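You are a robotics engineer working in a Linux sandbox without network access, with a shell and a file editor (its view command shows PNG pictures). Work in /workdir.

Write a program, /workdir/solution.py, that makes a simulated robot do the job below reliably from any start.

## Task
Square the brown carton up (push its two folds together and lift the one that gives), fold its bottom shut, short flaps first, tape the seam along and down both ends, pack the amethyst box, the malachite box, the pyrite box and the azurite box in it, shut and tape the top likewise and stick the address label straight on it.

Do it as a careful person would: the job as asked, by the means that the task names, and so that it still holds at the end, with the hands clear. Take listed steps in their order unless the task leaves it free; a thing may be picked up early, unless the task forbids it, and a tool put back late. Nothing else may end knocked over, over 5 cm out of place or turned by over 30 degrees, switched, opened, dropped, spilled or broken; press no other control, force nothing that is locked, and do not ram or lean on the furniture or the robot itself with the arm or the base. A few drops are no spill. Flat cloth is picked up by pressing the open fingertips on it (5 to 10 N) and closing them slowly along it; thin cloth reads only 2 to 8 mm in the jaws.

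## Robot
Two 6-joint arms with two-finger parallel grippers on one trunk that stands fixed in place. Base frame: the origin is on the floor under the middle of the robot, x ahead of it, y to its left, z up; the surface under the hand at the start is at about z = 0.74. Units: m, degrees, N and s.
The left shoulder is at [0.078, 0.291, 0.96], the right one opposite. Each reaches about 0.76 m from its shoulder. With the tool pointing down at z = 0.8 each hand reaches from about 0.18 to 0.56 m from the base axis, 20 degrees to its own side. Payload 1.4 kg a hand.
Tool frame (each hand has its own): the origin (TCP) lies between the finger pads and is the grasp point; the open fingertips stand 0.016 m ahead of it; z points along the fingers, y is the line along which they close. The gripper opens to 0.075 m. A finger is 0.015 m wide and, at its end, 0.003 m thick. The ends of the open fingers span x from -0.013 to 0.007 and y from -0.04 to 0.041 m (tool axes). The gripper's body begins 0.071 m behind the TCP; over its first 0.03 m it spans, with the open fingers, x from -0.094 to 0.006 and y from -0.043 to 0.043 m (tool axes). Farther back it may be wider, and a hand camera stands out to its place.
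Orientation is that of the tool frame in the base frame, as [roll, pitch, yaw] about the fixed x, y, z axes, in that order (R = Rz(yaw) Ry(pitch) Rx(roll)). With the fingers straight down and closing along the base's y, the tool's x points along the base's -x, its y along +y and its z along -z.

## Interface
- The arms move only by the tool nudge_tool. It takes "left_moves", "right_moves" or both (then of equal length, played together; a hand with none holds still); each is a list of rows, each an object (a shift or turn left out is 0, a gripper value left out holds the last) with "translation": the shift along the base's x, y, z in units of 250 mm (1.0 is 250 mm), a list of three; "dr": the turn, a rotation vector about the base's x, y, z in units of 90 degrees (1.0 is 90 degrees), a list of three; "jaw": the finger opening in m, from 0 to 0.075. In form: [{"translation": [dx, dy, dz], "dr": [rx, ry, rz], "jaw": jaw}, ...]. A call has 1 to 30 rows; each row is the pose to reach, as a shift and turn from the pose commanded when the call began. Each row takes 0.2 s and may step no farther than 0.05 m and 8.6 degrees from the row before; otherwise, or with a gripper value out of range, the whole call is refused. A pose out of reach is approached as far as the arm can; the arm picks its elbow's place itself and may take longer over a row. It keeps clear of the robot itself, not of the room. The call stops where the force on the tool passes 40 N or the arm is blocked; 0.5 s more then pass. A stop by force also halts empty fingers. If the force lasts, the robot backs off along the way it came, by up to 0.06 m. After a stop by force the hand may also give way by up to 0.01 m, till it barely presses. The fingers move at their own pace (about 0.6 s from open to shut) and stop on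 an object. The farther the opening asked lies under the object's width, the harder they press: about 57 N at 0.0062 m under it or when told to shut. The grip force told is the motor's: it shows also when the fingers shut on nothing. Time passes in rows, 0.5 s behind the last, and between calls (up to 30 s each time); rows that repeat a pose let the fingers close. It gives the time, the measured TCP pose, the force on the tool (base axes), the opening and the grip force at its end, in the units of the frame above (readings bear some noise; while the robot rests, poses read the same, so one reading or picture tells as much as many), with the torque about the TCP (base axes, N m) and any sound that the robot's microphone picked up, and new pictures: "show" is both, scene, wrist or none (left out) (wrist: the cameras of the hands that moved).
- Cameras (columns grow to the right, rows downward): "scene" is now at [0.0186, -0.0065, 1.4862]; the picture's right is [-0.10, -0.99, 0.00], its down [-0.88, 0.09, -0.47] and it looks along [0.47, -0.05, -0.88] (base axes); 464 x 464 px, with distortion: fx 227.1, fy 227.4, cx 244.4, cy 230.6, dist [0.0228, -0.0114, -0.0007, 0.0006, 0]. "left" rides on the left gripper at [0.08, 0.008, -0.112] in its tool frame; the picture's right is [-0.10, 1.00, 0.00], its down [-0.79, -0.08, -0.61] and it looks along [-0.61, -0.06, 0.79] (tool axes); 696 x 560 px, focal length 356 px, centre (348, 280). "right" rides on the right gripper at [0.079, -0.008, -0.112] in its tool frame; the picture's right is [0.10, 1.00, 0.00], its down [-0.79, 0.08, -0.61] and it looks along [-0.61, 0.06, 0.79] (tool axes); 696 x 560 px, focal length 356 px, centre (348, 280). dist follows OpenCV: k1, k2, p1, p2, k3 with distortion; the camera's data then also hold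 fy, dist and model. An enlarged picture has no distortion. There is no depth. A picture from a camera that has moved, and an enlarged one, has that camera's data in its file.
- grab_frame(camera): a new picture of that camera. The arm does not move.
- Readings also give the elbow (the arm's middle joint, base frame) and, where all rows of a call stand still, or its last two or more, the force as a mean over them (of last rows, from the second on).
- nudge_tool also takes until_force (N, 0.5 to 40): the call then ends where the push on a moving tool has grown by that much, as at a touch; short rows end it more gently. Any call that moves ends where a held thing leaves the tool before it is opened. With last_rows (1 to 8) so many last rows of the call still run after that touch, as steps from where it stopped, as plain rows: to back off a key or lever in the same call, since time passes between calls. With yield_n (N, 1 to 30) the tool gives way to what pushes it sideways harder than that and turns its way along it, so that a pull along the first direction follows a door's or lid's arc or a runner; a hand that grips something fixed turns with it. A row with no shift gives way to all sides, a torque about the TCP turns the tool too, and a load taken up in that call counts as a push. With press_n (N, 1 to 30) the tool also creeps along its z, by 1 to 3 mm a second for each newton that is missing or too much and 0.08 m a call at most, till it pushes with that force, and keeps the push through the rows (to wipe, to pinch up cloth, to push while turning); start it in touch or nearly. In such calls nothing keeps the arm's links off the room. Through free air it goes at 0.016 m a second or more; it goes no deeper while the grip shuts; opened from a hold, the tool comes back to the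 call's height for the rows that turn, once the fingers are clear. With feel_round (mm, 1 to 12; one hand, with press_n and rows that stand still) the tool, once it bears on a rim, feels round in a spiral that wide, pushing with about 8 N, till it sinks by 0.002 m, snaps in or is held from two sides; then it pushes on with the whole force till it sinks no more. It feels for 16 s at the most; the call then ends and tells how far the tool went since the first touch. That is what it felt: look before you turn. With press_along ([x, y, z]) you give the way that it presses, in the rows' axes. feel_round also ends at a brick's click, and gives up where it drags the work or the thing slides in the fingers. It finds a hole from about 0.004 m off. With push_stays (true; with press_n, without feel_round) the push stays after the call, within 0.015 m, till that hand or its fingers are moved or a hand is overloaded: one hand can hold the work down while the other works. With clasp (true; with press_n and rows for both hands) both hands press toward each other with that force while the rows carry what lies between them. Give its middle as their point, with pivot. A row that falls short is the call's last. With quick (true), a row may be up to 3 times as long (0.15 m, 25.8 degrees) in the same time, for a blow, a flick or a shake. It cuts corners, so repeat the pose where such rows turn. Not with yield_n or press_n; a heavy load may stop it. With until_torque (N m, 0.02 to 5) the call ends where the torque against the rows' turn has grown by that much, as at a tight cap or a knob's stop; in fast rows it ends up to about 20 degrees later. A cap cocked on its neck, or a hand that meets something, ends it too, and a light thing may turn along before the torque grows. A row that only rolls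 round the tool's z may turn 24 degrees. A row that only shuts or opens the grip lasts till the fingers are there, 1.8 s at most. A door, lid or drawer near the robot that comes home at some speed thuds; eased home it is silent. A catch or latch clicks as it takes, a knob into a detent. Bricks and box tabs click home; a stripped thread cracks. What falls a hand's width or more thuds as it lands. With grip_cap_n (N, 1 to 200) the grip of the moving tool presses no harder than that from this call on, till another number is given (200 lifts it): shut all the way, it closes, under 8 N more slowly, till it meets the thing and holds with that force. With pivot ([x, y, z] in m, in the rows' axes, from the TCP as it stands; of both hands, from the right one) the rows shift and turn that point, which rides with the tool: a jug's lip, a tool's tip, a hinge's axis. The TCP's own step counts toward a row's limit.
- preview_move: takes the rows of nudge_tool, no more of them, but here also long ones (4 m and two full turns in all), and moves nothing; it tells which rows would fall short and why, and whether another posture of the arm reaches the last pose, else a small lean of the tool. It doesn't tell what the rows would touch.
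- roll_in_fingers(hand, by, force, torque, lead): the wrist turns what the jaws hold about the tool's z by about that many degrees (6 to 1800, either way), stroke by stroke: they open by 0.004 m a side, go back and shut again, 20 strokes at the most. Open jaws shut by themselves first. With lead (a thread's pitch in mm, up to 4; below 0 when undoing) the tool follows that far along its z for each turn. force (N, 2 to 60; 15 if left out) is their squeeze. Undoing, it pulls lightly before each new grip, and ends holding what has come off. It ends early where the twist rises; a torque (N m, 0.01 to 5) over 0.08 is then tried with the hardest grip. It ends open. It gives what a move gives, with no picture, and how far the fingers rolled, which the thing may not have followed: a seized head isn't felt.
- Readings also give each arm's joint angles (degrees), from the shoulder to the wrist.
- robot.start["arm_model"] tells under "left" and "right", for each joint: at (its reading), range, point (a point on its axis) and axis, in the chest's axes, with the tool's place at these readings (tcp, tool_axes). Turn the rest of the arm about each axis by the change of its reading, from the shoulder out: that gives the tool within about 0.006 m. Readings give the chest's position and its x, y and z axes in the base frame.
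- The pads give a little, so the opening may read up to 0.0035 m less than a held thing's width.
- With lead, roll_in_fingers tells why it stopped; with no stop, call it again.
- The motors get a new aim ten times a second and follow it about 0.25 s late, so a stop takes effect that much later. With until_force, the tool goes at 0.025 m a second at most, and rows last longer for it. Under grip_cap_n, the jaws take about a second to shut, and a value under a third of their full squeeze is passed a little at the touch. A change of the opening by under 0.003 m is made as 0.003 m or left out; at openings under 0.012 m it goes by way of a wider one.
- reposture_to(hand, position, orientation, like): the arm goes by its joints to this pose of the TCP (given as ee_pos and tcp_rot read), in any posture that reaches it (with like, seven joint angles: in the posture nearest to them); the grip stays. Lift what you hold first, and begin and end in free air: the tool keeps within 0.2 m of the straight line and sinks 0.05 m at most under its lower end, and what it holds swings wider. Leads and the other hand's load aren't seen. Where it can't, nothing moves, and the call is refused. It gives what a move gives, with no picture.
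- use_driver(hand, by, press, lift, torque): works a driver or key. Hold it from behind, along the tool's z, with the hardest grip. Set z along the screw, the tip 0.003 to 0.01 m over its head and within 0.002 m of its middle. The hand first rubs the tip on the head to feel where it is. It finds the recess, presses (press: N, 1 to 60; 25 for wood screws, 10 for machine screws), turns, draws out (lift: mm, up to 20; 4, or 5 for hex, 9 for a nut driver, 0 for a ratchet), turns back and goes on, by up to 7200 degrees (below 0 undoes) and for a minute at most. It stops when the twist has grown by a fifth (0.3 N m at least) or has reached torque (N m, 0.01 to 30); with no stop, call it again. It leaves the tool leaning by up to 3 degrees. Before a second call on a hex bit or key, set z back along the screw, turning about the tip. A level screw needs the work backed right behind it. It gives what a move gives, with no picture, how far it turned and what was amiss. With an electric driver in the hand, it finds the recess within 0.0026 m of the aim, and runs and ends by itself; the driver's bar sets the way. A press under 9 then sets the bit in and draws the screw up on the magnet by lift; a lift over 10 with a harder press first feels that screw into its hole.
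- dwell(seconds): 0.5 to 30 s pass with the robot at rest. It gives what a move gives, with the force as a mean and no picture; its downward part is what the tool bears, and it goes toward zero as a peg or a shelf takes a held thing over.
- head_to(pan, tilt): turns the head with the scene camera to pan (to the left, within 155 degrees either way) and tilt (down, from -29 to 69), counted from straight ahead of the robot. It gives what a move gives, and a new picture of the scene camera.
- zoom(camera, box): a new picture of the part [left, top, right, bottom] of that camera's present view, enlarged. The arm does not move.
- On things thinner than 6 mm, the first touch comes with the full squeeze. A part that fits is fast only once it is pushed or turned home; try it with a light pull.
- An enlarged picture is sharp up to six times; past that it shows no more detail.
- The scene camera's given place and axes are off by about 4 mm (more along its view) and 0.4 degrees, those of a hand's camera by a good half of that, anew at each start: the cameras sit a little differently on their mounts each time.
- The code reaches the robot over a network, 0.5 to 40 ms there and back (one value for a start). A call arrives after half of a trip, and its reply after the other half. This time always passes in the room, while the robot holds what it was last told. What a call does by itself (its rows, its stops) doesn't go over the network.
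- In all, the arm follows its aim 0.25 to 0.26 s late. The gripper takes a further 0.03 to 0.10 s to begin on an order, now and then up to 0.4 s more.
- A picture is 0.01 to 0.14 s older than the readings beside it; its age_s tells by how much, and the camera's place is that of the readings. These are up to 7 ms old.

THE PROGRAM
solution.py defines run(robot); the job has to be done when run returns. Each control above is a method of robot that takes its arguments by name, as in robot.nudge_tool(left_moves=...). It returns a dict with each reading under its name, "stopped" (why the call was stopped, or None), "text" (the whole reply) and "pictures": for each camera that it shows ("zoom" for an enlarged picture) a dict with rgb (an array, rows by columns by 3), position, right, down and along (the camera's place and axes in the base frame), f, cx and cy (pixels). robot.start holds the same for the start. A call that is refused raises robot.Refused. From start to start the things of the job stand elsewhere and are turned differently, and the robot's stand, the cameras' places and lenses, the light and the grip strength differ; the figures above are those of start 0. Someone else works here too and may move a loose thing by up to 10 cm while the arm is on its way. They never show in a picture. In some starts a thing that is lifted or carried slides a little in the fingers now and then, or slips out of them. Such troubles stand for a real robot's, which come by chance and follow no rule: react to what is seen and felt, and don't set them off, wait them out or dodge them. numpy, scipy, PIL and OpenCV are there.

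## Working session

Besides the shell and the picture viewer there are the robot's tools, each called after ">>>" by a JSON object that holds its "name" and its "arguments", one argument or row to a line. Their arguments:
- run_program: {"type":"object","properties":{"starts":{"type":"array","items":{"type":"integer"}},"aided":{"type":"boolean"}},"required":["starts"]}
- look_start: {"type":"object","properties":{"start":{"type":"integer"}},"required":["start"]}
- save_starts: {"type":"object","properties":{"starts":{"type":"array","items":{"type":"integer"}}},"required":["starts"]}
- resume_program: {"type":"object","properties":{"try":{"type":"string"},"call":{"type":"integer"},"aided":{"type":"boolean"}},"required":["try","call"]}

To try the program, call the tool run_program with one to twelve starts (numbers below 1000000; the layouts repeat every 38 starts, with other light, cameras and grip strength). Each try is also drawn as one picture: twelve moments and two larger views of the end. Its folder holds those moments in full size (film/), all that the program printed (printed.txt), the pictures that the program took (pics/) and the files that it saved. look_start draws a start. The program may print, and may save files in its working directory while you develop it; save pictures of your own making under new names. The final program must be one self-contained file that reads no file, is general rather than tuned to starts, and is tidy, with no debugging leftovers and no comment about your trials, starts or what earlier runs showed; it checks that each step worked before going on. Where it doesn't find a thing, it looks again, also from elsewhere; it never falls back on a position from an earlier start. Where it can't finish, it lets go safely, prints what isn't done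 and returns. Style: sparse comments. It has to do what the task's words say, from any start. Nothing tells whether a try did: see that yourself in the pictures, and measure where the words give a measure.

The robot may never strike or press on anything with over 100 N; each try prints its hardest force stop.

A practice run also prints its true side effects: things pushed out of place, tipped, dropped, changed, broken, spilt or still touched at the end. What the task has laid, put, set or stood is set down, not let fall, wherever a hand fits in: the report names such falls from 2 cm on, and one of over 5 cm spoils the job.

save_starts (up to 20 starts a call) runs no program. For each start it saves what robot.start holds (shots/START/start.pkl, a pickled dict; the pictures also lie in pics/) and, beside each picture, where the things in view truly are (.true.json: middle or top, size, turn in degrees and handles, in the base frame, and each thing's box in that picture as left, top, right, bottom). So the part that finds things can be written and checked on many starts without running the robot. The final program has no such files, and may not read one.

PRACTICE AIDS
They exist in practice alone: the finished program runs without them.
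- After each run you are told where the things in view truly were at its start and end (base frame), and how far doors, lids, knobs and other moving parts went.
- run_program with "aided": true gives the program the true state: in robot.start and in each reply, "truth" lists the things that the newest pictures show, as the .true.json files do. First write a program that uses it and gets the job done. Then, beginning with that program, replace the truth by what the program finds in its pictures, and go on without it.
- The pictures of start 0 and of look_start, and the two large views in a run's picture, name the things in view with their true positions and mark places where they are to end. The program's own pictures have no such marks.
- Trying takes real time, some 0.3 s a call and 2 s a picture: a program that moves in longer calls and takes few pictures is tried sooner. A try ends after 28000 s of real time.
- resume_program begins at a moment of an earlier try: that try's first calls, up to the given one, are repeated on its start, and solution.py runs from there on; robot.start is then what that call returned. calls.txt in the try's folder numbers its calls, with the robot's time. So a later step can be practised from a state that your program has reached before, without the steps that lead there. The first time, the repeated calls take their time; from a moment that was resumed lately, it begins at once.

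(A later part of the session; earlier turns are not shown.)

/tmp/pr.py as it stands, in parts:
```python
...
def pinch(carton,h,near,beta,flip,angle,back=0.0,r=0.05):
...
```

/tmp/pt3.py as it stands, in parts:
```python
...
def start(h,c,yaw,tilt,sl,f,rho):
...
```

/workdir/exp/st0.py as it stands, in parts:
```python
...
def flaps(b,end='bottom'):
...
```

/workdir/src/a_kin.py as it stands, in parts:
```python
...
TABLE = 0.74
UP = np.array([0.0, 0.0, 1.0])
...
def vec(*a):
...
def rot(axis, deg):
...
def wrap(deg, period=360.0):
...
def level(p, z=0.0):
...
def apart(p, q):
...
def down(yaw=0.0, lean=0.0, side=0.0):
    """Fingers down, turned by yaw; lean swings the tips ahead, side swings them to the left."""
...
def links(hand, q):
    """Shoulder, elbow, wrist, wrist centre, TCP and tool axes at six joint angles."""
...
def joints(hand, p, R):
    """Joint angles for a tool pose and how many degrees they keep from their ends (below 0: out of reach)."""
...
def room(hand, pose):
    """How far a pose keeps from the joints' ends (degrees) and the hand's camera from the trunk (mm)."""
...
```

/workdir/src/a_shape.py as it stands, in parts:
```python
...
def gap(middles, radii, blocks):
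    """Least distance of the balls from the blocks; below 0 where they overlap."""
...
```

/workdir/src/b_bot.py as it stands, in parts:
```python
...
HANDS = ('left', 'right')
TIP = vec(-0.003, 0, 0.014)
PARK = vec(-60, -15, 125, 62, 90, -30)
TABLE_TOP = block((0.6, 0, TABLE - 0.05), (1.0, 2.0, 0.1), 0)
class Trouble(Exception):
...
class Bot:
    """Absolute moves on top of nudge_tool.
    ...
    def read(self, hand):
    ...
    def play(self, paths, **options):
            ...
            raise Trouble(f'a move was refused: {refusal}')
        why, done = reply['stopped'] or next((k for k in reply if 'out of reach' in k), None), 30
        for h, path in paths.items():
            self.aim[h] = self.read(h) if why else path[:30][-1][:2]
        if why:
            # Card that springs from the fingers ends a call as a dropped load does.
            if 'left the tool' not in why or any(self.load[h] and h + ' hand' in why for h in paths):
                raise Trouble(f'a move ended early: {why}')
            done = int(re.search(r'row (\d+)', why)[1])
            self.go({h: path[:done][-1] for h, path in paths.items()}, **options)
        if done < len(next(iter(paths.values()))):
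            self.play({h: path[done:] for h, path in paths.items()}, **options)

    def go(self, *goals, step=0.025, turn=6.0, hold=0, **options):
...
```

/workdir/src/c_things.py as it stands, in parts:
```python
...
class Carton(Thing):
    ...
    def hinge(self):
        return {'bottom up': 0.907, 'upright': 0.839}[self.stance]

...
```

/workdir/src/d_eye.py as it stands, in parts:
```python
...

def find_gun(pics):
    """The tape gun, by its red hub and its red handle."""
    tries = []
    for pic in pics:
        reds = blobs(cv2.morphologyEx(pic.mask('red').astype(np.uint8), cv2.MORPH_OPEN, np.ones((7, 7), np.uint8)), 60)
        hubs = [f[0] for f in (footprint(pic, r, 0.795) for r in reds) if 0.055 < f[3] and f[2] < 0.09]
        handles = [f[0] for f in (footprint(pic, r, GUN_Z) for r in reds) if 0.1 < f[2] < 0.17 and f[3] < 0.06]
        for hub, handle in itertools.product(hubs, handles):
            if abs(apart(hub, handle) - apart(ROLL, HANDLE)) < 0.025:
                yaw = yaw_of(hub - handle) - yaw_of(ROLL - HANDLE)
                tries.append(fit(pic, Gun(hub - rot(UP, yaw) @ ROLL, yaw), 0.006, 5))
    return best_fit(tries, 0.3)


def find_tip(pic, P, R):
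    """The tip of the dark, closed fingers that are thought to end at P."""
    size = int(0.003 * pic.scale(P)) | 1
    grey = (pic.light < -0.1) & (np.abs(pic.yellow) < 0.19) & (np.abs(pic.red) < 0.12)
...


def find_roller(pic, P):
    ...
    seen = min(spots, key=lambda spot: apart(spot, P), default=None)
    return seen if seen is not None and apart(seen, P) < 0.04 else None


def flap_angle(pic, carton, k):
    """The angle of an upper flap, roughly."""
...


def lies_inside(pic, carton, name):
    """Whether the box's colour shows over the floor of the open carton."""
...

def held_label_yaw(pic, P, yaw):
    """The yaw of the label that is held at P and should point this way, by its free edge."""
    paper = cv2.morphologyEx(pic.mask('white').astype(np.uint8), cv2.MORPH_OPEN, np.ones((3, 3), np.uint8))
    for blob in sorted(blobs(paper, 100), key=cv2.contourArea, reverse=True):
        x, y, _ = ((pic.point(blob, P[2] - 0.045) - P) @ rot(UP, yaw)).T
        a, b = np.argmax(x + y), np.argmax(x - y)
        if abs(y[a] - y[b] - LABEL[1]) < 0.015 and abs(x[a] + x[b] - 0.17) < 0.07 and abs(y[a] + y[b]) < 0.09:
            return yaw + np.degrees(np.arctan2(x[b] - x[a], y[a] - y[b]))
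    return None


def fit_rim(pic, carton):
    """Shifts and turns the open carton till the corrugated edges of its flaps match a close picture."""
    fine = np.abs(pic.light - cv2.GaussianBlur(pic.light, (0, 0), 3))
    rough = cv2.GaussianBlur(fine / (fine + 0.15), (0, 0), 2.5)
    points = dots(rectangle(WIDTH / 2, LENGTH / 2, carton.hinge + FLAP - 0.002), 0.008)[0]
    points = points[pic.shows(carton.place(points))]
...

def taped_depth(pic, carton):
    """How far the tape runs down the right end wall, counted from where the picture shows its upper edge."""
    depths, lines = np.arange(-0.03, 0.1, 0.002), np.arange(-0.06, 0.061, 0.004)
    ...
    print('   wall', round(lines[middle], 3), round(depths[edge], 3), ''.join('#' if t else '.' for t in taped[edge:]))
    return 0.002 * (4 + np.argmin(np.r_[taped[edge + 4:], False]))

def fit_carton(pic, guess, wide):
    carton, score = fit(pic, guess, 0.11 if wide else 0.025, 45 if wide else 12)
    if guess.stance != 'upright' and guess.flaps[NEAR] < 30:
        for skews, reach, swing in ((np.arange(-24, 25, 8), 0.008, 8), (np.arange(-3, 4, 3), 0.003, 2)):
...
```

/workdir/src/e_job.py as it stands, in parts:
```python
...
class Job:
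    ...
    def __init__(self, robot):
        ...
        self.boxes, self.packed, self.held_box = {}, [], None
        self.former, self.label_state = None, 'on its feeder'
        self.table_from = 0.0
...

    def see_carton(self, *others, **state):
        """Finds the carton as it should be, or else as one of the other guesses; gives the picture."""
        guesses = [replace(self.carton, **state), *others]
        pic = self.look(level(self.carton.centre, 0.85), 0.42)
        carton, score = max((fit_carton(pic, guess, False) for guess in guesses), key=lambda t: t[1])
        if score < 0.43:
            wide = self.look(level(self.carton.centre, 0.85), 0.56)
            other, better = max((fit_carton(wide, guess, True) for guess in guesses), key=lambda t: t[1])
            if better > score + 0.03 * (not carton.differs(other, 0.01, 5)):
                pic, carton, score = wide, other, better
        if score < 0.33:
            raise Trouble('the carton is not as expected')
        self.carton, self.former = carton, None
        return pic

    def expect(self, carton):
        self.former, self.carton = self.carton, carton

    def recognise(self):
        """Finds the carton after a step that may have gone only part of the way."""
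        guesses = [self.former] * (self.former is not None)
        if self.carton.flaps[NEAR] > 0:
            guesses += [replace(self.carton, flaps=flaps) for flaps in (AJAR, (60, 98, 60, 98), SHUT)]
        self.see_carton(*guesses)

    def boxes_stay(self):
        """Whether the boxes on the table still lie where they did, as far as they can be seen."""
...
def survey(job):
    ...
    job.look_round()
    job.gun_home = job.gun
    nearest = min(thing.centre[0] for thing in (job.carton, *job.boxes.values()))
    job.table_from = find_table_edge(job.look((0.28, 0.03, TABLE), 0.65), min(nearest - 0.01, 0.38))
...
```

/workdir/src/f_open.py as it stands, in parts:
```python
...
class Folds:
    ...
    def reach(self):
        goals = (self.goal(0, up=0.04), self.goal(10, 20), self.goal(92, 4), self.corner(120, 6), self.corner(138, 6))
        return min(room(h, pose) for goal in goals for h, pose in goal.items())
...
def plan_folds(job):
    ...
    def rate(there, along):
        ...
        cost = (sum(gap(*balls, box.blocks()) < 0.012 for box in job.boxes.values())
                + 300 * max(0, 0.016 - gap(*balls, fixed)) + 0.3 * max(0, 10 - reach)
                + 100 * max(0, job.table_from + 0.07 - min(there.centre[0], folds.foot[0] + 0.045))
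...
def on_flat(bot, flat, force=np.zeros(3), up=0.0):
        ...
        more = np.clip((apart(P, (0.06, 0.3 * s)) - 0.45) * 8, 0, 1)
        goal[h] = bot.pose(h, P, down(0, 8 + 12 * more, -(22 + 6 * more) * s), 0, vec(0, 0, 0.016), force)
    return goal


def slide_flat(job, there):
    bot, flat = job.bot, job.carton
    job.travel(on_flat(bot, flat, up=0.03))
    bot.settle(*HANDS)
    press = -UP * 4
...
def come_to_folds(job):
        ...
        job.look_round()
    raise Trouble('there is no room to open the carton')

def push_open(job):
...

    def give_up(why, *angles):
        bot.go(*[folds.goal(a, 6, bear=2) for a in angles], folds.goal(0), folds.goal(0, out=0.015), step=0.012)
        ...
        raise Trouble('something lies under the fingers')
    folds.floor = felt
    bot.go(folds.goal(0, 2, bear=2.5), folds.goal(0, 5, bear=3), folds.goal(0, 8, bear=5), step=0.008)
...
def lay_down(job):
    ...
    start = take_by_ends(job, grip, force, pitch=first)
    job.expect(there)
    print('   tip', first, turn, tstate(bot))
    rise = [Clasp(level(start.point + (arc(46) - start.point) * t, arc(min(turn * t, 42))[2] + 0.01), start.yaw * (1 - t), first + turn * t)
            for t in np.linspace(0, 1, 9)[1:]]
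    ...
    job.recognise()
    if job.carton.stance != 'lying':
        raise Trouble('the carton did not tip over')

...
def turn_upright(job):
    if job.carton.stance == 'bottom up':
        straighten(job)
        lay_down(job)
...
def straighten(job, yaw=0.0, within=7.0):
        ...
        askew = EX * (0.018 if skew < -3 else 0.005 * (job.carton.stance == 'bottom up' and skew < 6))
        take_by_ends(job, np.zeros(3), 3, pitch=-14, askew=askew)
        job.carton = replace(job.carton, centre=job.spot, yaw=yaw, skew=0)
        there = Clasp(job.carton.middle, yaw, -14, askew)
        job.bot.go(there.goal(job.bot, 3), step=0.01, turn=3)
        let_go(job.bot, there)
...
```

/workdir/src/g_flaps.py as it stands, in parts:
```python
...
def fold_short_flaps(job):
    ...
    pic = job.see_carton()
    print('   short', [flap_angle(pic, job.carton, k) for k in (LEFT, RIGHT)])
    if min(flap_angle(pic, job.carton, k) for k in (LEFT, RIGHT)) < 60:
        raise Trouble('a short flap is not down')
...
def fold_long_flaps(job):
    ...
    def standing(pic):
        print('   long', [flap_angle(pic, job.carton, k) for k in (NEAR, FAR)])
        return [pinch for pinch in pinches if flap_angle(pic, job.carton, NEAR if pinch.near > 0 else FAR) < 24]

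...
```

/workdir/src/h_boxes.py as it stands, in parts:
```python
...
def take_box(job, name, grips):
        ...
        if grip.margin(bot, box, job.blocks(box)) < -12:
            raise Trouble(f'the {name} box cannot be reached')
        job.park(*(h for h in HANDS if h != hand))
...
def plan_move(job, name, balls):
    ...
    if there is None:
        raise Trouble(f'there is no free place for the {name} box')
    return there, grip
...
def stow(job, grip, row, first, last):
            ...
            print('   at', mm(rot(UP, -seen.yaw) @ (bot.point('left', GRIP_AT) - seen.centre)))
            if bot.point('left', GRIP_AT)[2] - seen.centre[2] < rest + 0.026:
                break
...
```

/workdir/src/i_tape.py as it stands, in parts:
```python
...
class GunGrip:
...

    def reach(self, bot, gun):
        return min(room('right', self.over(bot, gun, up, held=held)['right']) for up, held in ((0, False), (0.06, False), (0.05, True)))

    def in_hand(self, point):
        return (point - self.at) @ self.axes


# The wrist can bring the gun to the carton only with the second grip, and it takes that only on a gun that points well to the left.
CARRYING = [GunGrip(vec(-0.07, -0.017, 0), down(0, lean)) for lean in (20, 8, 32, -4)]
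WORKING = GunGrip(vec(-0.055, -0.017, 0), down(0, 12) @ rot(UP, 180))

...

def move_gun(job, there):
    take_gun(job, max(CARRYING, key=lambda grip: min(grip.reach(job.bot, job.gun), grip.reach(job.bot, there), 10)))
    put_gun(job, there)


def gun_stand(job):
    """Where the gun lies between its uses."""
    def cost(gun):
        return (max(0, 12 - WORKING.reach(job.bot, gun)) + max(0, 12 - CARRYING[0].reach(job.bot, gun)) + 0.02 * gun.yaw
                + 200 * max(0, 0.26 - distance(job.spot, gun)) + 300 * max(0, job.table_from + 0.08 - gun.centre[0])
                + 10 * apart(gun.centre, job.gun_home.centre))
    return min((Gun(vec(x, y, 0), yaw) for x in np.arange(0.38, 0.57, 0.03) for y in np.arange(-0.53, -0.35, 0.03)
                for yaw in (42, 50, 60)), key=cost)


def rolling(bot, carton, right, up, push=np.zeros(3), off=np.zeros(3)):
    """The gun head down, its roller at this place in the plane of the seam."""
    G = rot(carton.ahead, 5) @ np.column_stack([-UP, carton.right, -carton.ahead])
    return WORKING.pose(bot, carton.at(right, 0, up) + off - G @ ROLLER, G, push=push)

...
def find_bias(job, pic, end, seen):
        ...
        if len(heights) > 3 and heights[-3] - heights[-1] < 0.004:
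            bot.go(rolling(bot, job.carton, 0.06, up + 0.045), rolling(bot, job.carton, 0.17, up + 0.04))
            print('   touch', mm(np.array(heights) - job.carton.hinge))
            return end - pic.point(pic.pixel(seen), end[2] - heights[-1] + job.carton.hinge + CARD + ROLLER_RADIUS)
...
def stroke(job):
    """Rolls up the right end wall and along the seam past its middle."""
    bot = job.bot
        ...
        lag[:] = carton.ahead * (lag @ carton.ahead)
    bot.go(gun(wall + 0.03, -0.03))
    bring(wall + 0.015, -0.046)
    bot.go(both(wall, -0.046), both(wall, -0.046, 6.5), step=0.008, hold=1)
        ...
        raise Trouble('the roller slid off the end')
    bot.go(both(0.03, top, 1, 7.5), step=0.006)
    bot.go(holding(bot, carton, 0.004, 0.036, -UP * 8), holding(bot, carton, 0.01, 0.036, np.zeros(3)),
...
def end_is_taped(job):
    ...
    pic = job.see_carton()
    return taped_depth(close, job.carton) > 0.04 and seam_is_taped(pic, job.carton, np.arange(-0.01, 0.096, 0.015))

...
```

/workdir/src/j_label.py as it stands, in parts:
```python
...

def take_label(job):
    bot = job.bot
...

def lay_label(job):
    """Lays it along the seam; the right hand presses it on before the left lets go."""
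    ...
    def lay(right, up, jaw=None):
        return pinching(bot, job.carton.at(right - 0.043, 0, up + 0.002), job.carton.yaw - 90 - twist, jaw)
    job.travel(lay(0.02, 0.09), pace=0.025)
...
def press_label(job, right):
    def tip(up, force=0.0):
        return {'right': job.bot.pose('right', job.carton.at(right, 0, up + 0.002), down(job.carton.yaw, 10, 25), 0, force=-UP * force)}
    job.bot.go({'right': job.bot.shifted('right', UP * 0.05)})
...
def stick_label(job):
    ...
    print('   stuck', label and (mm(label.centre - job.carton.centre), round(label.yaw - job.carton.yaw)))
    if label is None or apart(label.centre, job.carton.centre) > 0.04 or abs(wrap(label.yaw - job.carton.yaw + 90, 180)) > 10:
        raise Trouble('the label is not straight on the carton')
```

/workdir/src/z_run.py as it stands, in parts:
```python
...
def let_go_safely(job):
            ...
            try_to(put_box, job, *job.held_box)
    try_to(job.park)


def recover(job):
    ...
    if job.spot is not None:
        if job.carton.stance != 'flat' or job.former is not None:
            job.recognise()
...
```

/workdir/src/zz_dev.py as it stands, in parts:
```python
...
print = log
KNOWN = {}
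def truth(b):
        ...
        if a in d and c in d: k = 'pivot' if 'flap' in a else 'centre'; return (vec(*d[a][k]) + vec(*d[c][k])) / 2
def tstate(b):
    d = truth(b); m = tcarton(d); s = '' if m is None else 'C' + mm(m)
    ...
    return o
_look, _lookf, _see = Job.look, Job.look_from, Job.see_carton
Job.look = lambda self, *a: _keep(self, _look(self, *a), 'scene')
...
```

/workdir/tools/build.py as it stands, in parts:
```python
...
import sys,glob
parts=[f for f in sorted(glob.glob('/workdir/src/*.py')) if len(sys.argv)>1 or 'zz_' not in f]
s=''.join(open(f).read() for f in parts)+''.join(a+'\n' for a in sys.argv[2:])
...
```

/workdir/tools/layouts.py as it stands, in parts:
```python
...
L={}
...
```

```bash
cd /workdir && cat > /tmp/a.py <<'E'
import sys; sys.argv=sys.argv[:1]
exec(open('tools/show.py').read()); exec(open('tools/data.py').read())
exec(open('src/zz_dev.py').read().split('def tstate')[0].split('KNOWN = {}')[1])
for run in runs(92):
    last=None
    for d in looks(run,'see_carton'):
        c=d['things']['carton']; m=tcarton(tr(d))
        if m is None or not any(w in d['who'] for w in ('hover','stroke','lay_label')) or d['now']['t']==last: continue
        last=d['now']['t']
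        a,sa=fit(d['pic'],c,0.025,12); b,sb=fit(d['pic'],c,0.004,3)
        if sa<0.4 or a.differs(b,0.006,3): print(run,d['f'],d['who'][11:34],c.stance,'wide',np.round((a.centre-m)[:2]*1000),round(sa,2),'near',np.round((b.centre-m)[:2]*1000),round(sb,2),'guess',np.round((c.centre-m)[:2]*1000))
d=looks('092_start33','recognise<lay_down')[0]; c=d['things']['carton']
for g in (c,replace(c,stance='upright',flaps=UNFOLDED),replace(c,stance='bottom up')):
    for w in (False,True):
        r,s=fit_carton(d['pic'],g,w); print(g.stance,w,r.centre,round(r.yaw),r.skew,round(s,2))
for run in runs(90):
  for d in looks(run,'recognise<lay_down')[:1]+looks(run,'recognise<raise_up')[:1]+looks(run,'recognise<raise_up')[-1:]:
    c=d['things']['carton']; closed=d['now']['t']>350
    print(run,c.stance,[round(fit_carton(d['pic'],replace(c,stance=s,flaps=f),True)[1],2) for s,f in (('lying',SHUT if closed else UNFOLDED),('upright',UNFOLDED),('bottom up',SHUT if closed else UNFOLDED))])
E
time python3 /tmp/a.py
```

```text
092_start14 00363.2_039 stroke<tape_end bottom up wide [-7.  3.] 0.38 near [-7.  1.] 0.4 guess [-16.   0.]
092_start14 00596.1_055 hover<raise_up<turn_upr lying wide [-8.  3.] 0.6 near [-9. 12.] 0.4 guess [-6. 25.]
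092_start2 00296.9_031 stroke<tape_end bottom up wide [8. 0.] 0.39 near [8. 0.] 0.39 guess [ 6. -2.]
092_start2 00550.6_054 hover<turn_round bottom up wide [-21.  -2.] 0.27 near [7. 0.] 0.43 guess [ 8. -1.]
092_start2 00570.5_062 hover<turn_round bottom up wide [-21.  -2.] 0.27 near [7. 0.] 0.43 guess [ 7. -1.]
092_start2 00590.2_070 hover<turn_round bottom up wide [-21.  -3.] 0.27 near [7. 1.] 0.43 guess [ 8. -1.]
092_start2 00610.1_078 hover<turn_round bottom up wide [-22.  -3.] 0.27 near [7. 0.] 0.43 guess [ 7. -1.]
092_start2 00630.0_086 hover<turn_round bottom up wide [-21.  -2.] 0.28 near [8. 0.] 0.42 guess [ 8. -1.]
092_start2 01288.3_147 hover<turn_round upright wide [-17.  -2.] 0.34 near [9. 4.] 0.45 guess [7. 4.]
092_start2 01290.8_149 hover<turn_round upright wide [-17.  -1.] 0.34 near [-17.  -1.] 0.34 guess [-16.  -2.]
092_start21 00793.9_081 hover<raise_up<turn_upr lying wide [-4. -5.] 0.61 near [-4.  3.] 0.38 guess [ 0. 18.]
092_start33 00287.4_029 stroke<tape_end bottom up wide [9. 2.] 0.35 near [9. 2.] 0.35 guess [5. 5.]
092_start33 00356.7_032 hover<turn_round bottom up wide [-19.   8.] 0.29 near [5. 4.] 0.42 guess [4. 2.]
092_start33 00498.3_053 hover<take_by_ends<lay_ bottom up wide [6. 2.] 0.4 near [6. 2.] 0.4 guess [6. 2.]
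092_start33 00529.5_057 hover<raise_up<turn_upr lying wide [47.  3.] 0.46 near [47. 34.] 0.3 guess [60. 28.]
092_start8 00335.0_033 stroke<tape_end bottom up wide [7. 5.] 0.37 near [7. 5.] 0.37 guess [5. 3.]
lying False [ 0.4357 -0.0717  0.    ] -5 0 0.43
lying True [ 0.4357 -0.0717  0.    ] -5 0 0.43
upright False [ 0.4348 -0.0684  0.    ] -3 0 0.3
upright True [ 0.3962 -0.0673  0.    ] -4 0 0.52
bottom up False [ 0.4458 -0.0699  0.    ] -4 0 0.3
bottom up True [ 0.3961 -0.0694  0.    ] -4 0 0.39
090_start20 lying [np.float64(0.6), np.float64(0.27), np.float64(0.35)]
090_start20 bottom up [np.float64(0.36), np.float64(0.35), np.float64(0.5)]
090_start20 upright [np.float64(0.41), np.float64(0.57), np.float64(0.46)]
090_start25 bottom up [np.float64(0.44), np.float64(0.35), np.float64(0.59)]
090_start25 bottom up [np.float64(0.44), np.float64(0.35), np.float64(0.59)]
090_start4 lying [np.float64(0.65), np.float64(0.27), np.float64(0.32)]
090_start4 bottom up [np.float64(0.28), np.float64(0.3), np.float64(0.57)]
090_start4 upright [np.float64(0.44), np.float64(0.61), np.float64(0.5)]
090_start8 bottom up [np.float64(0.36), np.float64(0.37), np.float64(0.52)]
090_start8 bottom up [np.float64(0.36), np.float64(0.37), np.float64(0.52)]
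092_start10 bottom up [np.float64(0.38), np.float64(0.36), np.float64(0.53)]
092_start10 bottom up [np.float64(0.38), np.float64(0.36), np.float64(0.53)]
092_start14 lying [np.float64(0.64), np.float64(0.29), np.float64(0.33)]
092_start14 bottom up [np.float64(0.4), np.float64(0.39), np.float64(0.6)]
092_start14 upright [np.float64(0.45), np.float64(0.58), np.float64(0.44)]
092_start2 lying [np.float64(0.58), np.float64(0.23), np.float64(0.32)]
092_start2 bottom up [np.float64(0.33), np.float64(0.32), np.float64(0.51)]
092_start2 upright [np.float64(0.36), np.float64(0.53), np.float64(0.43)]
092_start21 lying [np.float64(0.64), np.float64(0.27), np.float64(0.31)]
092_start21 bottom up [np.float64(0.39), np.float64(0.36), np.float64(0.58)]
092_start21 upright [np.float64(0.48), np.float64(0.58), np.float64(0.45)]
092_start25 lying [np.float64(0.68), np.float64(0.27), np.float64(0.3)]
092_start25 bottom up [np.float64(0.37), np.float64(0.33), np.float64(0.57)]
092_start25 upright [np.float64(0.41), np.float64(0.54), np.float64(0.45)]
092_start33 lying [np.float64(0.43), np.float64(0.52), np.float64(0.39)]
092_start33 bottom up [np.float64(0.35), np.float64(0.33), np.float64(0.54)]
092_start33 upright [np.float64(0.25), np.float64(0.29), np.float64(0.34)]
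092_start8 bottom up [np.float64(0.31), np.float64(0.32), np.float64(0.54)]
092_start8 bottom up [np.float64(0.31), np.float64(0.32), np.float64(0.54)]
real	4m32.091s
user	3m51.749s
sys	0m28.588s
```

```bash
cd /workdir && cat tools/ed.py && cp -r src old/src2 && cat > /tmp/e.py <<'E'
exec(open('/workdir/tools/ed.py').read())
rep('b_bot', '''        why, done = reply['stopped'] or next((k for k in reply if 'out of reach' in k), None), 30
        for h, path in paths.items():
            self.aim[h] = self.read(h) if why else path[:30][-1][:2]
        if why:
            # Card that springs from the fingers ends a call as a dropped load does.
            if 'left the tool' not in why or any(self.load[h] and h + ' hand' in why for h in paths):
                raise Trouble(f'a move ended early: {why}')
            done = int(re.search(r'row (\\d+)', why)[1])
            self.go({h: path[:done][-1] for h, path in paths.items()}, **options)
''', '''        why = reply['stopped']
        done = int(re.search(r'row (\\d+)|$', why)[1] or 1) if why else 30
        self.aim.update({h: path[:done][-1][:2] for h, path in paths.items()})
        if why:
            goal, self.aim = {h: (*self.aim[h], None) for h in HANDS}, {h: self.read(h) for h in HANDS}
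            # Card that springs from the fingers ends a call as a dropped load does.
            if 'left the tool' not in why or any(self.load[h] and h + ' hand' in why for h in HANDS):
                raise Trouble(f'a move ended early: {why}')
            self.go({**goal, **{h: path[:done][-1] for h, path in paths.items()}})
        elif any('out of reach' in key for key in reply):
            raise Trouble('a move fell short')
''')
sub('d_eye', 'def find_gun(pics):', 'def find_tip(', '''def find_gun(pics):
    """The tape gun, by its red hub and its red handle."""
    handle = dots(rectangle(0.05, 0.005, GUN_Z + 0.008), 0.01)[0] + HANDLE
    tries = []
    for pic in pics:
        red = cv2.morphologyEx(pic.mask('red').astype(np.float32), cv2.MORPH_OPEN, np.ones((7, 7), np.uint8))
        for blob in blobs(red, 60):
            hub, _, length, width = footprint(pic, blob, 0.795)
            if 0.055 < width and length < 0.09 and on_table(hub):
                guns = [Gun(hub - rot(UP, yaw) @ ROLL, yaw) for yaw in range(-180, 180, 2)]
                covers = [pic.sample(red, gun.place(handle)).mean() for gun in guns]
                if max(covers) > 0.7:
                    tries.append(fit(pic, guns[np.argmax(covers)], 0.006, 7))
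    return best_fit(tries, 0.3)


''')
rep('d_eye', 'apart(seen, P) < 0.04 else None\n\n\ndef flap_angle', 'apart(seen, P) < 0.06 else None\n\n\ndef flap_angle')
sub('d_eye', 'def flap_angle(', 'def lies_inside(', '''def roughness(pic, grain):
    """High (up to 1) on the corrugated edges of card."""
    fine = np.abs(pic.light - cv2.GaussianBlur(pic.light, (0, 0), grain))
    return cv2.GaussianBlur(fine / (fine + 0.15), (0, 0), 0.8 * grain)


def flap_stands(pic, carton, k):
    """Whether the corrugated edge of an upper flap shows where it would if that stood up."""
    rough, scores = roughness(pic, 2), []
    for angle in range(-12, 22 if k in (NEAR, FAR) else 40, 2):
        middle, half, R = replace(carton, flaps=(angle,) * 4).parts()[3 * k + 1]
        rim = carton.place(middle + R[:, 2] * half[2] + np.outer(np.linspace(-0.9, 0.9, 21), R[:, 0] * half[0]))
        scores.append(np.median(pic.sample(rough, rim)))
    print('   rim', k, round(float(max(scores)), 2))
    return max(scores) > 0.38


''')
rep('d_eye', '''    fine = np.abs(pic.light - cv2.GaussianBlur(pic.light, (0, 0), 3))
    rough = cv2.GaussianBlur(fine / (fine + 0.15), (0, 0), 2.5)
''', '''    rough = roughness(pic, 3)
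''')
sub('d_eye', 'def held_label_yaw(', 'def fit_rim(', '''def held_label_yaw(pic, P, yaw):
    """The yaw of the label that is held at P and should point this way, by the edge in the fingers."""
    paper = cv2.morphologyEx(pic.mask('white').astype(np.uint8), cv2.MORPH_OPEN, np.ones((3, 3), np.uint8))
    for blob in sorted(blobs(paper, 100), key=cv2.contourArea, reverse=True):
        x, y, _ = ((pic.point(blob, P[2] - SAG) - P) @ rot(UP, yaw)).T
        a, b = np.argmax(y - 2 * x), np.argmax(-y - 2 * x)
        if abs(y[a] - y[b] - LABEL[1]) < 0.015 and abs(x[a] + x[b] + 0.03) < 0.06 and abs(y[a] + y[b]) < 0.09:
            return yaw + np.degrees(np.arctan2(x[b] - x[a], y[a] - y[b]))
    return None


''')
rep('d_eye', '''    return 0.002 * (4 + np.argmin(np.r_[taped[edge + 4:], False]))''',
'''    run = max(re.finditer('1+|$', ''.join(map(str, taped.astype(int)))), key=lambda found: len(found[0]))
    return 0.002 * (run.end() - max(edge, run.start() - 4))''')
rep('d_eye', '''    carton, score = fit(pic, guess, 0.11 if wide else 0.025, 45 if wide else 12)
''', '''    ranges = ((0.004, 3), (0.025, 12), (0.11, 45))[:2 + wide]
    carton, score = max((fit(pic, guess, reach, swing) for reach, swing in ranges), key=lambda t: t[1])
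''')
sub('e_job', '    def see_carton(', '    def boxes_stay(', '''    def see_carton(self, *others, **state):
        """Finds the carton as it should be, or else as one of the other guesses; gives the picture."""
        guess = replace(self.carton, **state)
        pic = self.look(level(guess.centre, 0.85), 0.42)
        carton, score = fit_carton(pic, guess, False)
        if score < (0.5 if others else 0.4):
            wide = self.look(level(guess.centre, 0.85), 0.56)
            other, better = max((fit_carton(wide, each, True) for each in (guess, *others)), key=lambda t: t[1])
            if better > score + 0.03 * (other.stance == carton.stance and not carton.differs(other, 0.01, 5)):
                pic, carton, score = wide, other, better
        if score < 0.33:
            raise Trouble('the carton is not as expected')
        self.carton, self.others = carton, []
        return pic

    def expect(self, carton, *others):
        self.carton, self.others = carton, [self.carton, *others]

    def recognise(self):
        """Finds the carton after a step that may have gone otherwise."""
        if self.carton.flaps[NEAR] > 0 and self.carton.stance != 'lying':
            self.others += [replace(self.carton, flaps=flaps) for flaps in (AJAR, SHUT) if flaps != self.carton.flaps]
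        self.see_carton(*self.others)

''')
rep('e_job', "self.former, self.label_state = None, 'on its feeder'", "self.others, self.label_state, self.label_side = [], 'on its feeder', 0")
rep('e_job', "    job.gun_home = job.gun\n", "    job.gun_home, job.label_side = job.gun, -1 if job.carton.turned else 1\n")
rep('z_run', "job.former is not None", "job.others")
rep('z_run', '''    try_to(job.park)
''', '''    try_to(job.park)
    try_to(bot.settle, *(hand for hand in HANDS if not bot.load[hand]))
''')
rep('f_open', '''    job.expect(there)
    print('   tip', first, turn, tstate(bot))
''', '''    # With its heavy end swinging under, the shut carton may go all the way round.
    job.expect(there, *[replace(there, stance='upright', flaps=UNFOLDED)] * (there.flaps[NEAR] > 45))
''')
rep('f_open', "    if job.carton.stance != 'lying':\n        raise Trouble('the carton did not tip over')", "    if job.carton.stance == 'bottom up':\n        raise Trouble('the carton did not tip over')")
rep('g_flaps', '''    print('   short', [flap_angle(pic, job.carton, k) for k in (LEFT, RIGHT)])
    if min(flap_angle(pic, job.carton, k) for k in (LEFT, RIGHT)) < 60:''', '''    if any(flap_stands(pic, job.carton, k) for k in (LEFT, RIGHT)):''')
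rep('g_flaps', '''        print('   long', [flap_angle(pic, job.carton, k) for k in (NEAR, FAR)])
        return [pinch for pinch in pinches if flap_angle(pic, job.carton, NEAR if pinch.near > 0 else FAR) < 24]''',
'''        return [pinch for pinch in pinches if flap_stands(pic, job.carton, NEAR if pinch.near > 0 else FAR)]''')
E
python3 /tmp/e.py; cat > /tmp/a.py <<'E'
import sys; sys.argv=sys.argv[:1]
exec(open('tools/show.py').read()); exec(open('tools/data.py').read())
for run in runs(85):
    for d in looks(run,'scene lay_label')+looks(run,'scene stick_label'):
        n=d['now']; R=Rotation.from_euler('xyz',n['left_tcp_rot'],degrees=True).as_matrix(); P=vec(*n['left_ee_pos'])+R@TIP-d['offset']['left']; c=d['things']['carton']
        y=held_label_yaw(d['pic'],P,c.yaw-90); t=tr(d).get('address label')
        print(run,d['f'],y and round(y-c.yaw+90,1),t and round(wrap(t['yaw']+90-c.yaw+90,180)))
for run in runs(90):
    ds=looks(run,'search<look_round'); out=[]
    for d in ds:
        if abs(d['pic'].point((d['pic'].rgb.shape[1]/2,d['pic'].rgb.shape[0]/2),TABLE)[1]+0.5)<0.1 and len(out)<3 and (not out or d['now']['t']>t0+150):
            g=find_gun([d['pic']]); t=tr(d).get('red tape gun'); t0=d['now']['t']; out.append(g and (np.round(g.centre[:2]*1000).tolist(),round(g.yaw),t and t['yaw']))
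    print(run,out,[round(taped_depth(d['pic'],d['things']['carton']),3) for d in looks(run,'right end_is_taped')])
E
python3 /tmp/a.py | grep -v '   wall'
```

```text
def sub(p,a,b,new):
    p='/workdir/src/'+p+'.py'; s=open(p).read(); i=s.index(a); j=s.index(b,i+1) if b else len(s); open(p,'w').write(s[:i]+new+s[j:])
def rep(p,a,b):
    p='/workdir/src/'+p+'.py'; s=open(p).read(); assert s.count(a)==1,(p,a,s.count(a)); open(p,'w').write(s.replace(a,b))
091_start4 01117.9_018 -0.4 0
092_start21 01343.8_133 -1.9 -2
090_start20 [([594.0, -474.0], -7, None), ([566.0, -464.0], 44, None)] [np.float64(0.066), np.float64(0.068), np.float64(0.108)]
090_start25 [([429.0, -457.0], 11, 10.0)] []
090_start4 [([459.0, -404.0], 11, 10.0), ([467.0, -406.0], 45, 44.0)] [np.float64(0.066), np.float64(0.066), np.float64(0.104)]
090_start8 [([570.0, -429.0], 32, None)] [np.float64(0.076), 0.074]
091_start4 [] [np.float64(0.104)]
092_start10 [([564.0, -498.0], -14, None), ([564.0, -498.0], -14, None), ([564.0, -498.0], -14, None)] []
092_start14 [([514.0, -523.0], 2, 1.0), ([494.0, -526.0], 42, 40.0)] [np.float64(0.082), np.float64(0.08)]
092_start2 [([600.0, -492.0], 11, None), ([563.0, -497.0], 38, None), ([560.0, -497.0], 35, None)] [np.float64(0.056), np.float64(0.056), 0.066, 0.104, np.float64(0.1)]
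092_start21 [([589.0, -500.0], 7, None), ([589.0, -500.0], 7, None), ([557.0, -465.0], 42, None)] [np.float64(0.072), np.float64(0.062), np.float64(0.112), np.float64(0.1)]
092_start25 [([429.0, -457.0], 11, 10.0), ([441.0, -455.0], 44, 43.0), ([446.0, -453.0], 45, 44.0)] [np.float64(0.07), np.float64(0.066), np.float64(0.102)]
092_start33 [([520.0, -446.0], 11, 10.0), ([531.0, -432.0], 43, 42.0)] [np.float64(0.064), np.float64(0.066)]
092_start7 [([479.0, -501.0], 35, 34.0), ([479.0, -501.0], 35, 34.0)] []
092_start8 [([571.0, -428.0], 32, None), ([618.0, -504.0], 123, None)] [np.float64(0.072)]
```

```bash
cd /workdir && cat > /tmp/e.py <<'E'
exec(open('/workdir/tools/ed.py').read())
rep('d_eye','''def taped_depth(pic, carton):
    """How far the tape runs down the right end wall, counted from where the picture shows its upper edge."""''','''def wall_is_taped(pic, carton):
    """Whether the tape runs well down the right end wall, from where the picture shows its upper edge."""''')
rep('d_eye',"    return 0.002 * (run.end() - max(edge, run.start() - 4))","    return run.start() <= edge + 9 and run.end() > max(edge, run.start()) + 20")
rep('i_tape',"taped_depth(close, job.carton) > 0.04","wall_is_taped(close, job.carton)")
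rep('i_tape','''            bot.go(rolling(bot, job.carton, 0.06, up + 0.045), rolling(bot, job.carton, 0.17, up + 0.04))
''','''            bot.go(rolling(bot, job.carton, 0.055, up + 0.04, off=end - seen))
''')
sub('i_tape','    bot.go(gun(wall + 0.03, -0.03))\n','    bot.go(both(0.03, top, 1, 7.5)','''
    def set_on(right):
        bring(right, top + 0.014)
        bot.go(both(right, top), both(right, top, 0, 7), step=0.008, hold=1)
    set_on(0.07)
    bot.go(both(0.112, top, 0, 7), both(wall + 0.012, 0, 0, 2), step=0.006)
    bring(wall + 0.015, -0.046)
    bot.go(both(wall, -0.046), both(wall, -0.046, 6.5), step=0.008, hold=1)
    bot.go(both(wall, -0.002, 6.5), step=0.005, hold=1)
    bot.go(both(wall + 0.004, 0), both(wall, top + 0.024), step=0.01)
    set_on(0.08)
''')
rep('i_tape','"""Rolls up the right end wall and along the seam past its middle."""','"""Rolls out to the right end, then up its wall and along the seam past the middle."""')
sub('i_tape','    def reach(self, bot, gun):','    def in_hand(','''    def reach(self, bot, gun):
        return min(room('right', self.over(bot, gun, up, held=held)['right']) for up, held in ((0, False), (0.06, False), (0.05, True)))

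    def margin(self, job, gun):
        blocks = [TABLE_TOP, *gun.blocks()[1:], *job.blocks(job.gun)]
        return min(self.reach(job.bot, gun), 10, 1000 * gap(*job.bot.balls('right', self.over(job.bot, gun, jaw=0.06)['right']), blocks) + 12)

''')
rep('i_tape','''CARRYING = [GunGrip(vec(-0.07, -0.017, 0), down(0, lean)) for lean in (20, 8, 32, -4)]
''','''CARRYING = [GunGrip(vec(along, -0.017, 0), down(0, lean, side) @ rot(UP, turn)) for side in (0, 15, -15) for along in (-0.07, -0.09)
            for turn in (0, 180) for lean in (20, 8, 32, -4, 44, -16, -28)]
''')
sub('i_tape','def move_gun(','def gun_stand(','''def move_gun(job, there):
    """Where no grip serves both places, it turns the gun as far as one can and takes it anew."""
    for _ in range(3):
        stops = [replace(there, yaw=there.yaw + part * wrap(job.gun.yaw - there.yaw)) for part in (0, 0.3, 0.5, 0.7, 0.9)]
        grips = [(grip.margin(job, job.gun), grip) for grip in CARRYING]
        for stop in stops:
            margin, grip = max(((min(margin, grip.margin(job, stop)), grip) for margin, grip in grips), key=lambda rated: rated[0])
            if margin > 2:
                break
        else:
            raise Trouble('the tape gun is out of reach')
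        take_gun(job, grip)
        put_gun(job, stop)
        if stop is stops[0]:
            return
    raise Trouble('the tape gun cannot be brought round')


''')
rep('j_label',"return pinching(bot, job.carton.at(right - 0.043, 0, up + 0.002), job.carton.yaw - 90 - twist, jaw)","return pinching(bot, on_label(job, right - 0.043, up), job.carton.yaw - 90 - twist, jaw)")
rep('j_label',"job.bot.pose('right', job.carton.at(right, 0, up + 0.002), down","job.bot.pose('right', on_label(job, right, up), down")
rep('j_label','def take_label(job):','''def on_label(job, right=0.0, up=0.0):
    """A point over the label's place, which the picture guide shows between the seam and the front wall."""
    return job.carton.at(right, 0.02 * job.label_side, up + 0.002)


def take_label(job):''')
rep('j_label',"apart(label.centre, job.carton.centre) > 0.04","apart(label.centre, on_label(job)) > 0.035")
rep('f_open','''        goal[h] = bot.pose(h, P, down(0, 8 + 12 * more, -(22 + 6 * more) * s), 0, vec(0, 0, 0.016), force)''',
'''        lean = np.interp(P[0], (0.29, 0.38), (-12, 8)) + 12 * more
        goal[h] = bot.pose(h, P, down(0, lean, -(22 + 6 * more) * s), 0, vec(0, 0, 0.016), force)''')
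rep('f_open',"goals = (self.goal(0, up=0.04), self.goal(10, 20),","goals = (self.goal(0, up=0.04), self.goal(0, 8, bear=5), self.goal(6, 21, bear=5),")
rep('f_open',"+ 0.3 * max(0, 10 - reach)","+ 0.3 * max(0, 10 - reach) + max(0, 4 - reach)")
rep('f_open','''        return goal


def take_by_ends(''','''        return goal

    def reach(self, bot):
        return min(room(h, pose) for goal in (self.goal(bot, out=0.035, up=0.03), self.goal(bot, 3.5)) for h, pose in goal.items())


def take_by_ends(''')
rep('f_open','''        take_by_ends(job, np.zeros(3), 3, pitch=-14, askew=askew)
        job.carton = replace(job.carton, centre=job.spot, yaw=yaw, skew=0)
        there = Clasp(job.carton.middle, yaw, -14, askew)
''','''        ends = job.carton, replace(job.carton, centre=job.spot, yaw=yaw, skew=0)
        pitch = max((-14, -6, -22, 2, 10), key=lambda pitch: min(8, *(Clasp(end.middle, end.yaw, pitch).reach(job.bot) for end in ends)))
        take_by_ends(job, np.zeros(3), 3, pitch=pitch, askew=askew)
        job.carton, there = ends[1], Clasp(ends[1].middle, yaw, pitch, askew)
''')
E
python3 /tmp/e.py; cat > tools/dry.py <<'E'
# dry.py [starts]: whole job on a perfect robot without pictures; reports poses near the limits and arms that touch things or each other
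import sys,glob,pickle,traceback,re as _re,builtins,time
args=sys.argv[1:]; sys.argv=sys.argv[:1]
src=''.join(open(f).read() for f in sorted(glob.glob('/workdir/src/*.py')) if 'zz_' not in f)
src=src.replace('raise Trouble(f\'there is no free','RAISE(f\'there is no free').replace("raise Trouble('the tape gun is out","RAISE('the tape gun is out").replace('raise Trouble(f\'the {name} box cannot','RAISE(f\'the {name} box cannot').replace("raise Trouble('there is no room","RAISE('there is no room")
src=src.replace('raise Trouble(','(').replace("            give_up(","            (").replace("        give_up(","        (").replace('folds.floor = felt','pass')
src=_re.sub(r"\n *print\('   .*","",src).replace("if bot.point('left', GRIP_AT)[2] - seen","if 1 or bot.point('left', GRIP_AT)[2] - seen")
exec(src); np.set_printoptions(precision=3,suppress=True,linewidth=200)
exec(open('/workdir/tools/jobs.py').read())
def RAISE(s): raise Trouble(s)
def who(): return '<'.join(f.name for f in traceback.extract_stack()[::-1] if f.name[0] not in '<_' and f.name not in ('who','go','play','main','note_bad'))[:44]
BAD={}
def note_bad(kind,v,*more):
    k=kind+' '+who()
    if k not in BAD or v<BAD[k][0]: BAD[k]=(round(float(v)),*more)
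TRUE={}
_loaded=loaded
def _play(self,paths,**o):
    n=len(next(iter(paths.values())))
    for h,path in paths.items():
        w=min(path,key=lambda p:room(h,p))
        if room(h,w)<1: note_bad('reach '+h,room(h,w),np.round(joints(h,w[0],w[1])[0]).astype(int).tolist())
    if 'travel' in who():
        for i in range(0,n,2):
            b={h:self.balls(h,paths[h][i] if h in paths else self.aim[h]) for h in HANDS}
            d=(np.linalg.norm(b['left'][0][:,None]-b['right'][0],axis=2)-b['left'][1][:,None]-b['right'][1]).min()
            if d<0.005: note_bad('arms',d*1000)
            for h in paths:
                g=gap(*b[h],JOB.label.blocks()[1:]+[k for t in JOB.boxes.values() for k in t.blocks()])
                if g<-0.001: note_bad('touch '+h,g*1000)
    for h,path in paths.items():
        self.aim[h]=path[-1][:2]
        for p in path:
            if p[2] is not None: self.now[h+'_width']=p[2]
Bot.play=_play; Bot.read=lambda s,h: s.aim[h] if hasattr(s,'aim') else (links(h,PARK)[4:]); Bot.wait=lambda s,t:None
Job.turn_head=Job.look=Job.look_from=lambda *a:None
def _see(s,*o,**st): s.carton=replace(s.carton,**st); s.others=[]
Job.see_carton=_see; Job.look_round=lambda s:s.park(); Job.boxes_stay=lambda s:True; Job.find=lambda s,n,f,last,span:last
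fit=lambda pic,t,*a:(t,1); fit_rim=fit; shows_box=lies_inside=wall_is_taped=lambda *a:True; flap_stands=lambda *a:False; seam_is_taped=lambda p,c,pl:len(pl)>2
find_roller=lambda pic,P:P; held_label_yaw=lambda p,P,y:y; find_label=lambda *a:Label(JOB.carton.centre,-90)
find_bias=lambda *a:np.zeros(3)
class P0:
    light=yellow=np.zeros((4,4))
    def shows(s,P,*a): return np.ones(len(P),bool)
    def sample(s,im,P): return np.ones(len(P))
Job.look=lambda *a:P0()
EDGE=pickle.load(open('/workdir/tools/edges.pkl','rb'))
def main(s,seed):
    global JOB
    job=JOB=mkjob(s); r=np.random.default_rng(seed); BAD.clear(); job.table_from=EDGE[s]+r.uniform(-0.012,0.012)
    cam=vec(*r.uniform(-0.012,0.012,2),0)
    for n in job.boxes: job.boxes[n]=replace(job.boxes[n],centre=job.boxes[n].centre-cam)
    job.carton=replace(job.carton,centre=job.carton.centre-cam); job.label=replace(job.label,centre=job.label.centre-cam)
    job.bot.offset={h:cam+vec(*r.uniform(-0.006,0.006,2),0) for h in HANDS}
    job.gun=job.gun_home=Gun(vec(EDGE[s]+r.uniform(0.2,0.28),r.uniform(-0.53,-0.41),0),r.uniform(-15,35)); job.label_side=-1 if job.carton.turned else 1
    job.spot=work_spot(job); t=time.time(); head=f'{s} edge {EDGE[s]} spot {np.round(job.spot[:2],2)}'
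    for what,step in STEPS[2:]:
        try: step(job)
        except Trouble as e: print(head,'TROUBLE',what,e); break
    print(head,f'{time.time()-t:.0f}s',*[f'\n     {k} {v}' for k,v in BAD.items()],flush=True)
for s in map(int,args or range(38)): main(s%38,s)
E
cat > /tmp/a.py <<'E'
exec(open('/workdir/tools/vis.py').read()); exec(open('/workdir/tools/jobs.py').read())
E={}
for s in range(38):
    job=mkjob(s); pic=Picture(job.bot.now['pictures']['scene'])
    nearest = min(thing.centre[0] for thing in (job.carton, *job.boxes.values()))
    e=find_table_edge(pic,min(nearest-0.01,0.38)); E[s]=round(round(max(e,0.2)*20)/20,2); print(s,round(e,3),round(job.label.centre[0]-E[s],2),end=' | ')
pickle.dump(E,open('/workdir/tools/edges.pkl','wb'))
E
python3 /tmp/a.py
```

```text
0 0.208 0.33 | 1 0.249 0.32 | 2 0.352 0.32 | 3 0.25 0.36 | 4 0.227 0.31 | 5 0.25 0.33 | 6 0.153 0.27 | 7 0.249 0.33 | 8 0.306 0.35 | 9 0.193 0.32 | 10 0.31 0.35 | 11 0.208 0.31 | 12 0.228 0.3 | 13 0.2 0.33 | 14 0.287 0.34 | 15 0.252 0.31 | 16 0.204 0.32 | 17 0.2 0.24 | 18 0.248 0.31 | 19 0.203 0.32 | 20 0.253 0.19 | 21 0.298 0.33 | 22 0.304 0.3 | 23 0.185 0.27 | 24 0.195 0.32 | 25 0.211 0.31 | 26 0.254 0.36 | 27 0.252 0.31 | 28 0.253 0.32 | 29 0.199 0.32 | 30 0.195 0.21 | 31 0.251 0.31 | 32 0.306 0.31 | 33 0.307 0.31 | 34 0.352 0.31 | 35 0.252 0.31 | 36 0.257 0.35 | 37 0.253 0.31 | 
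```

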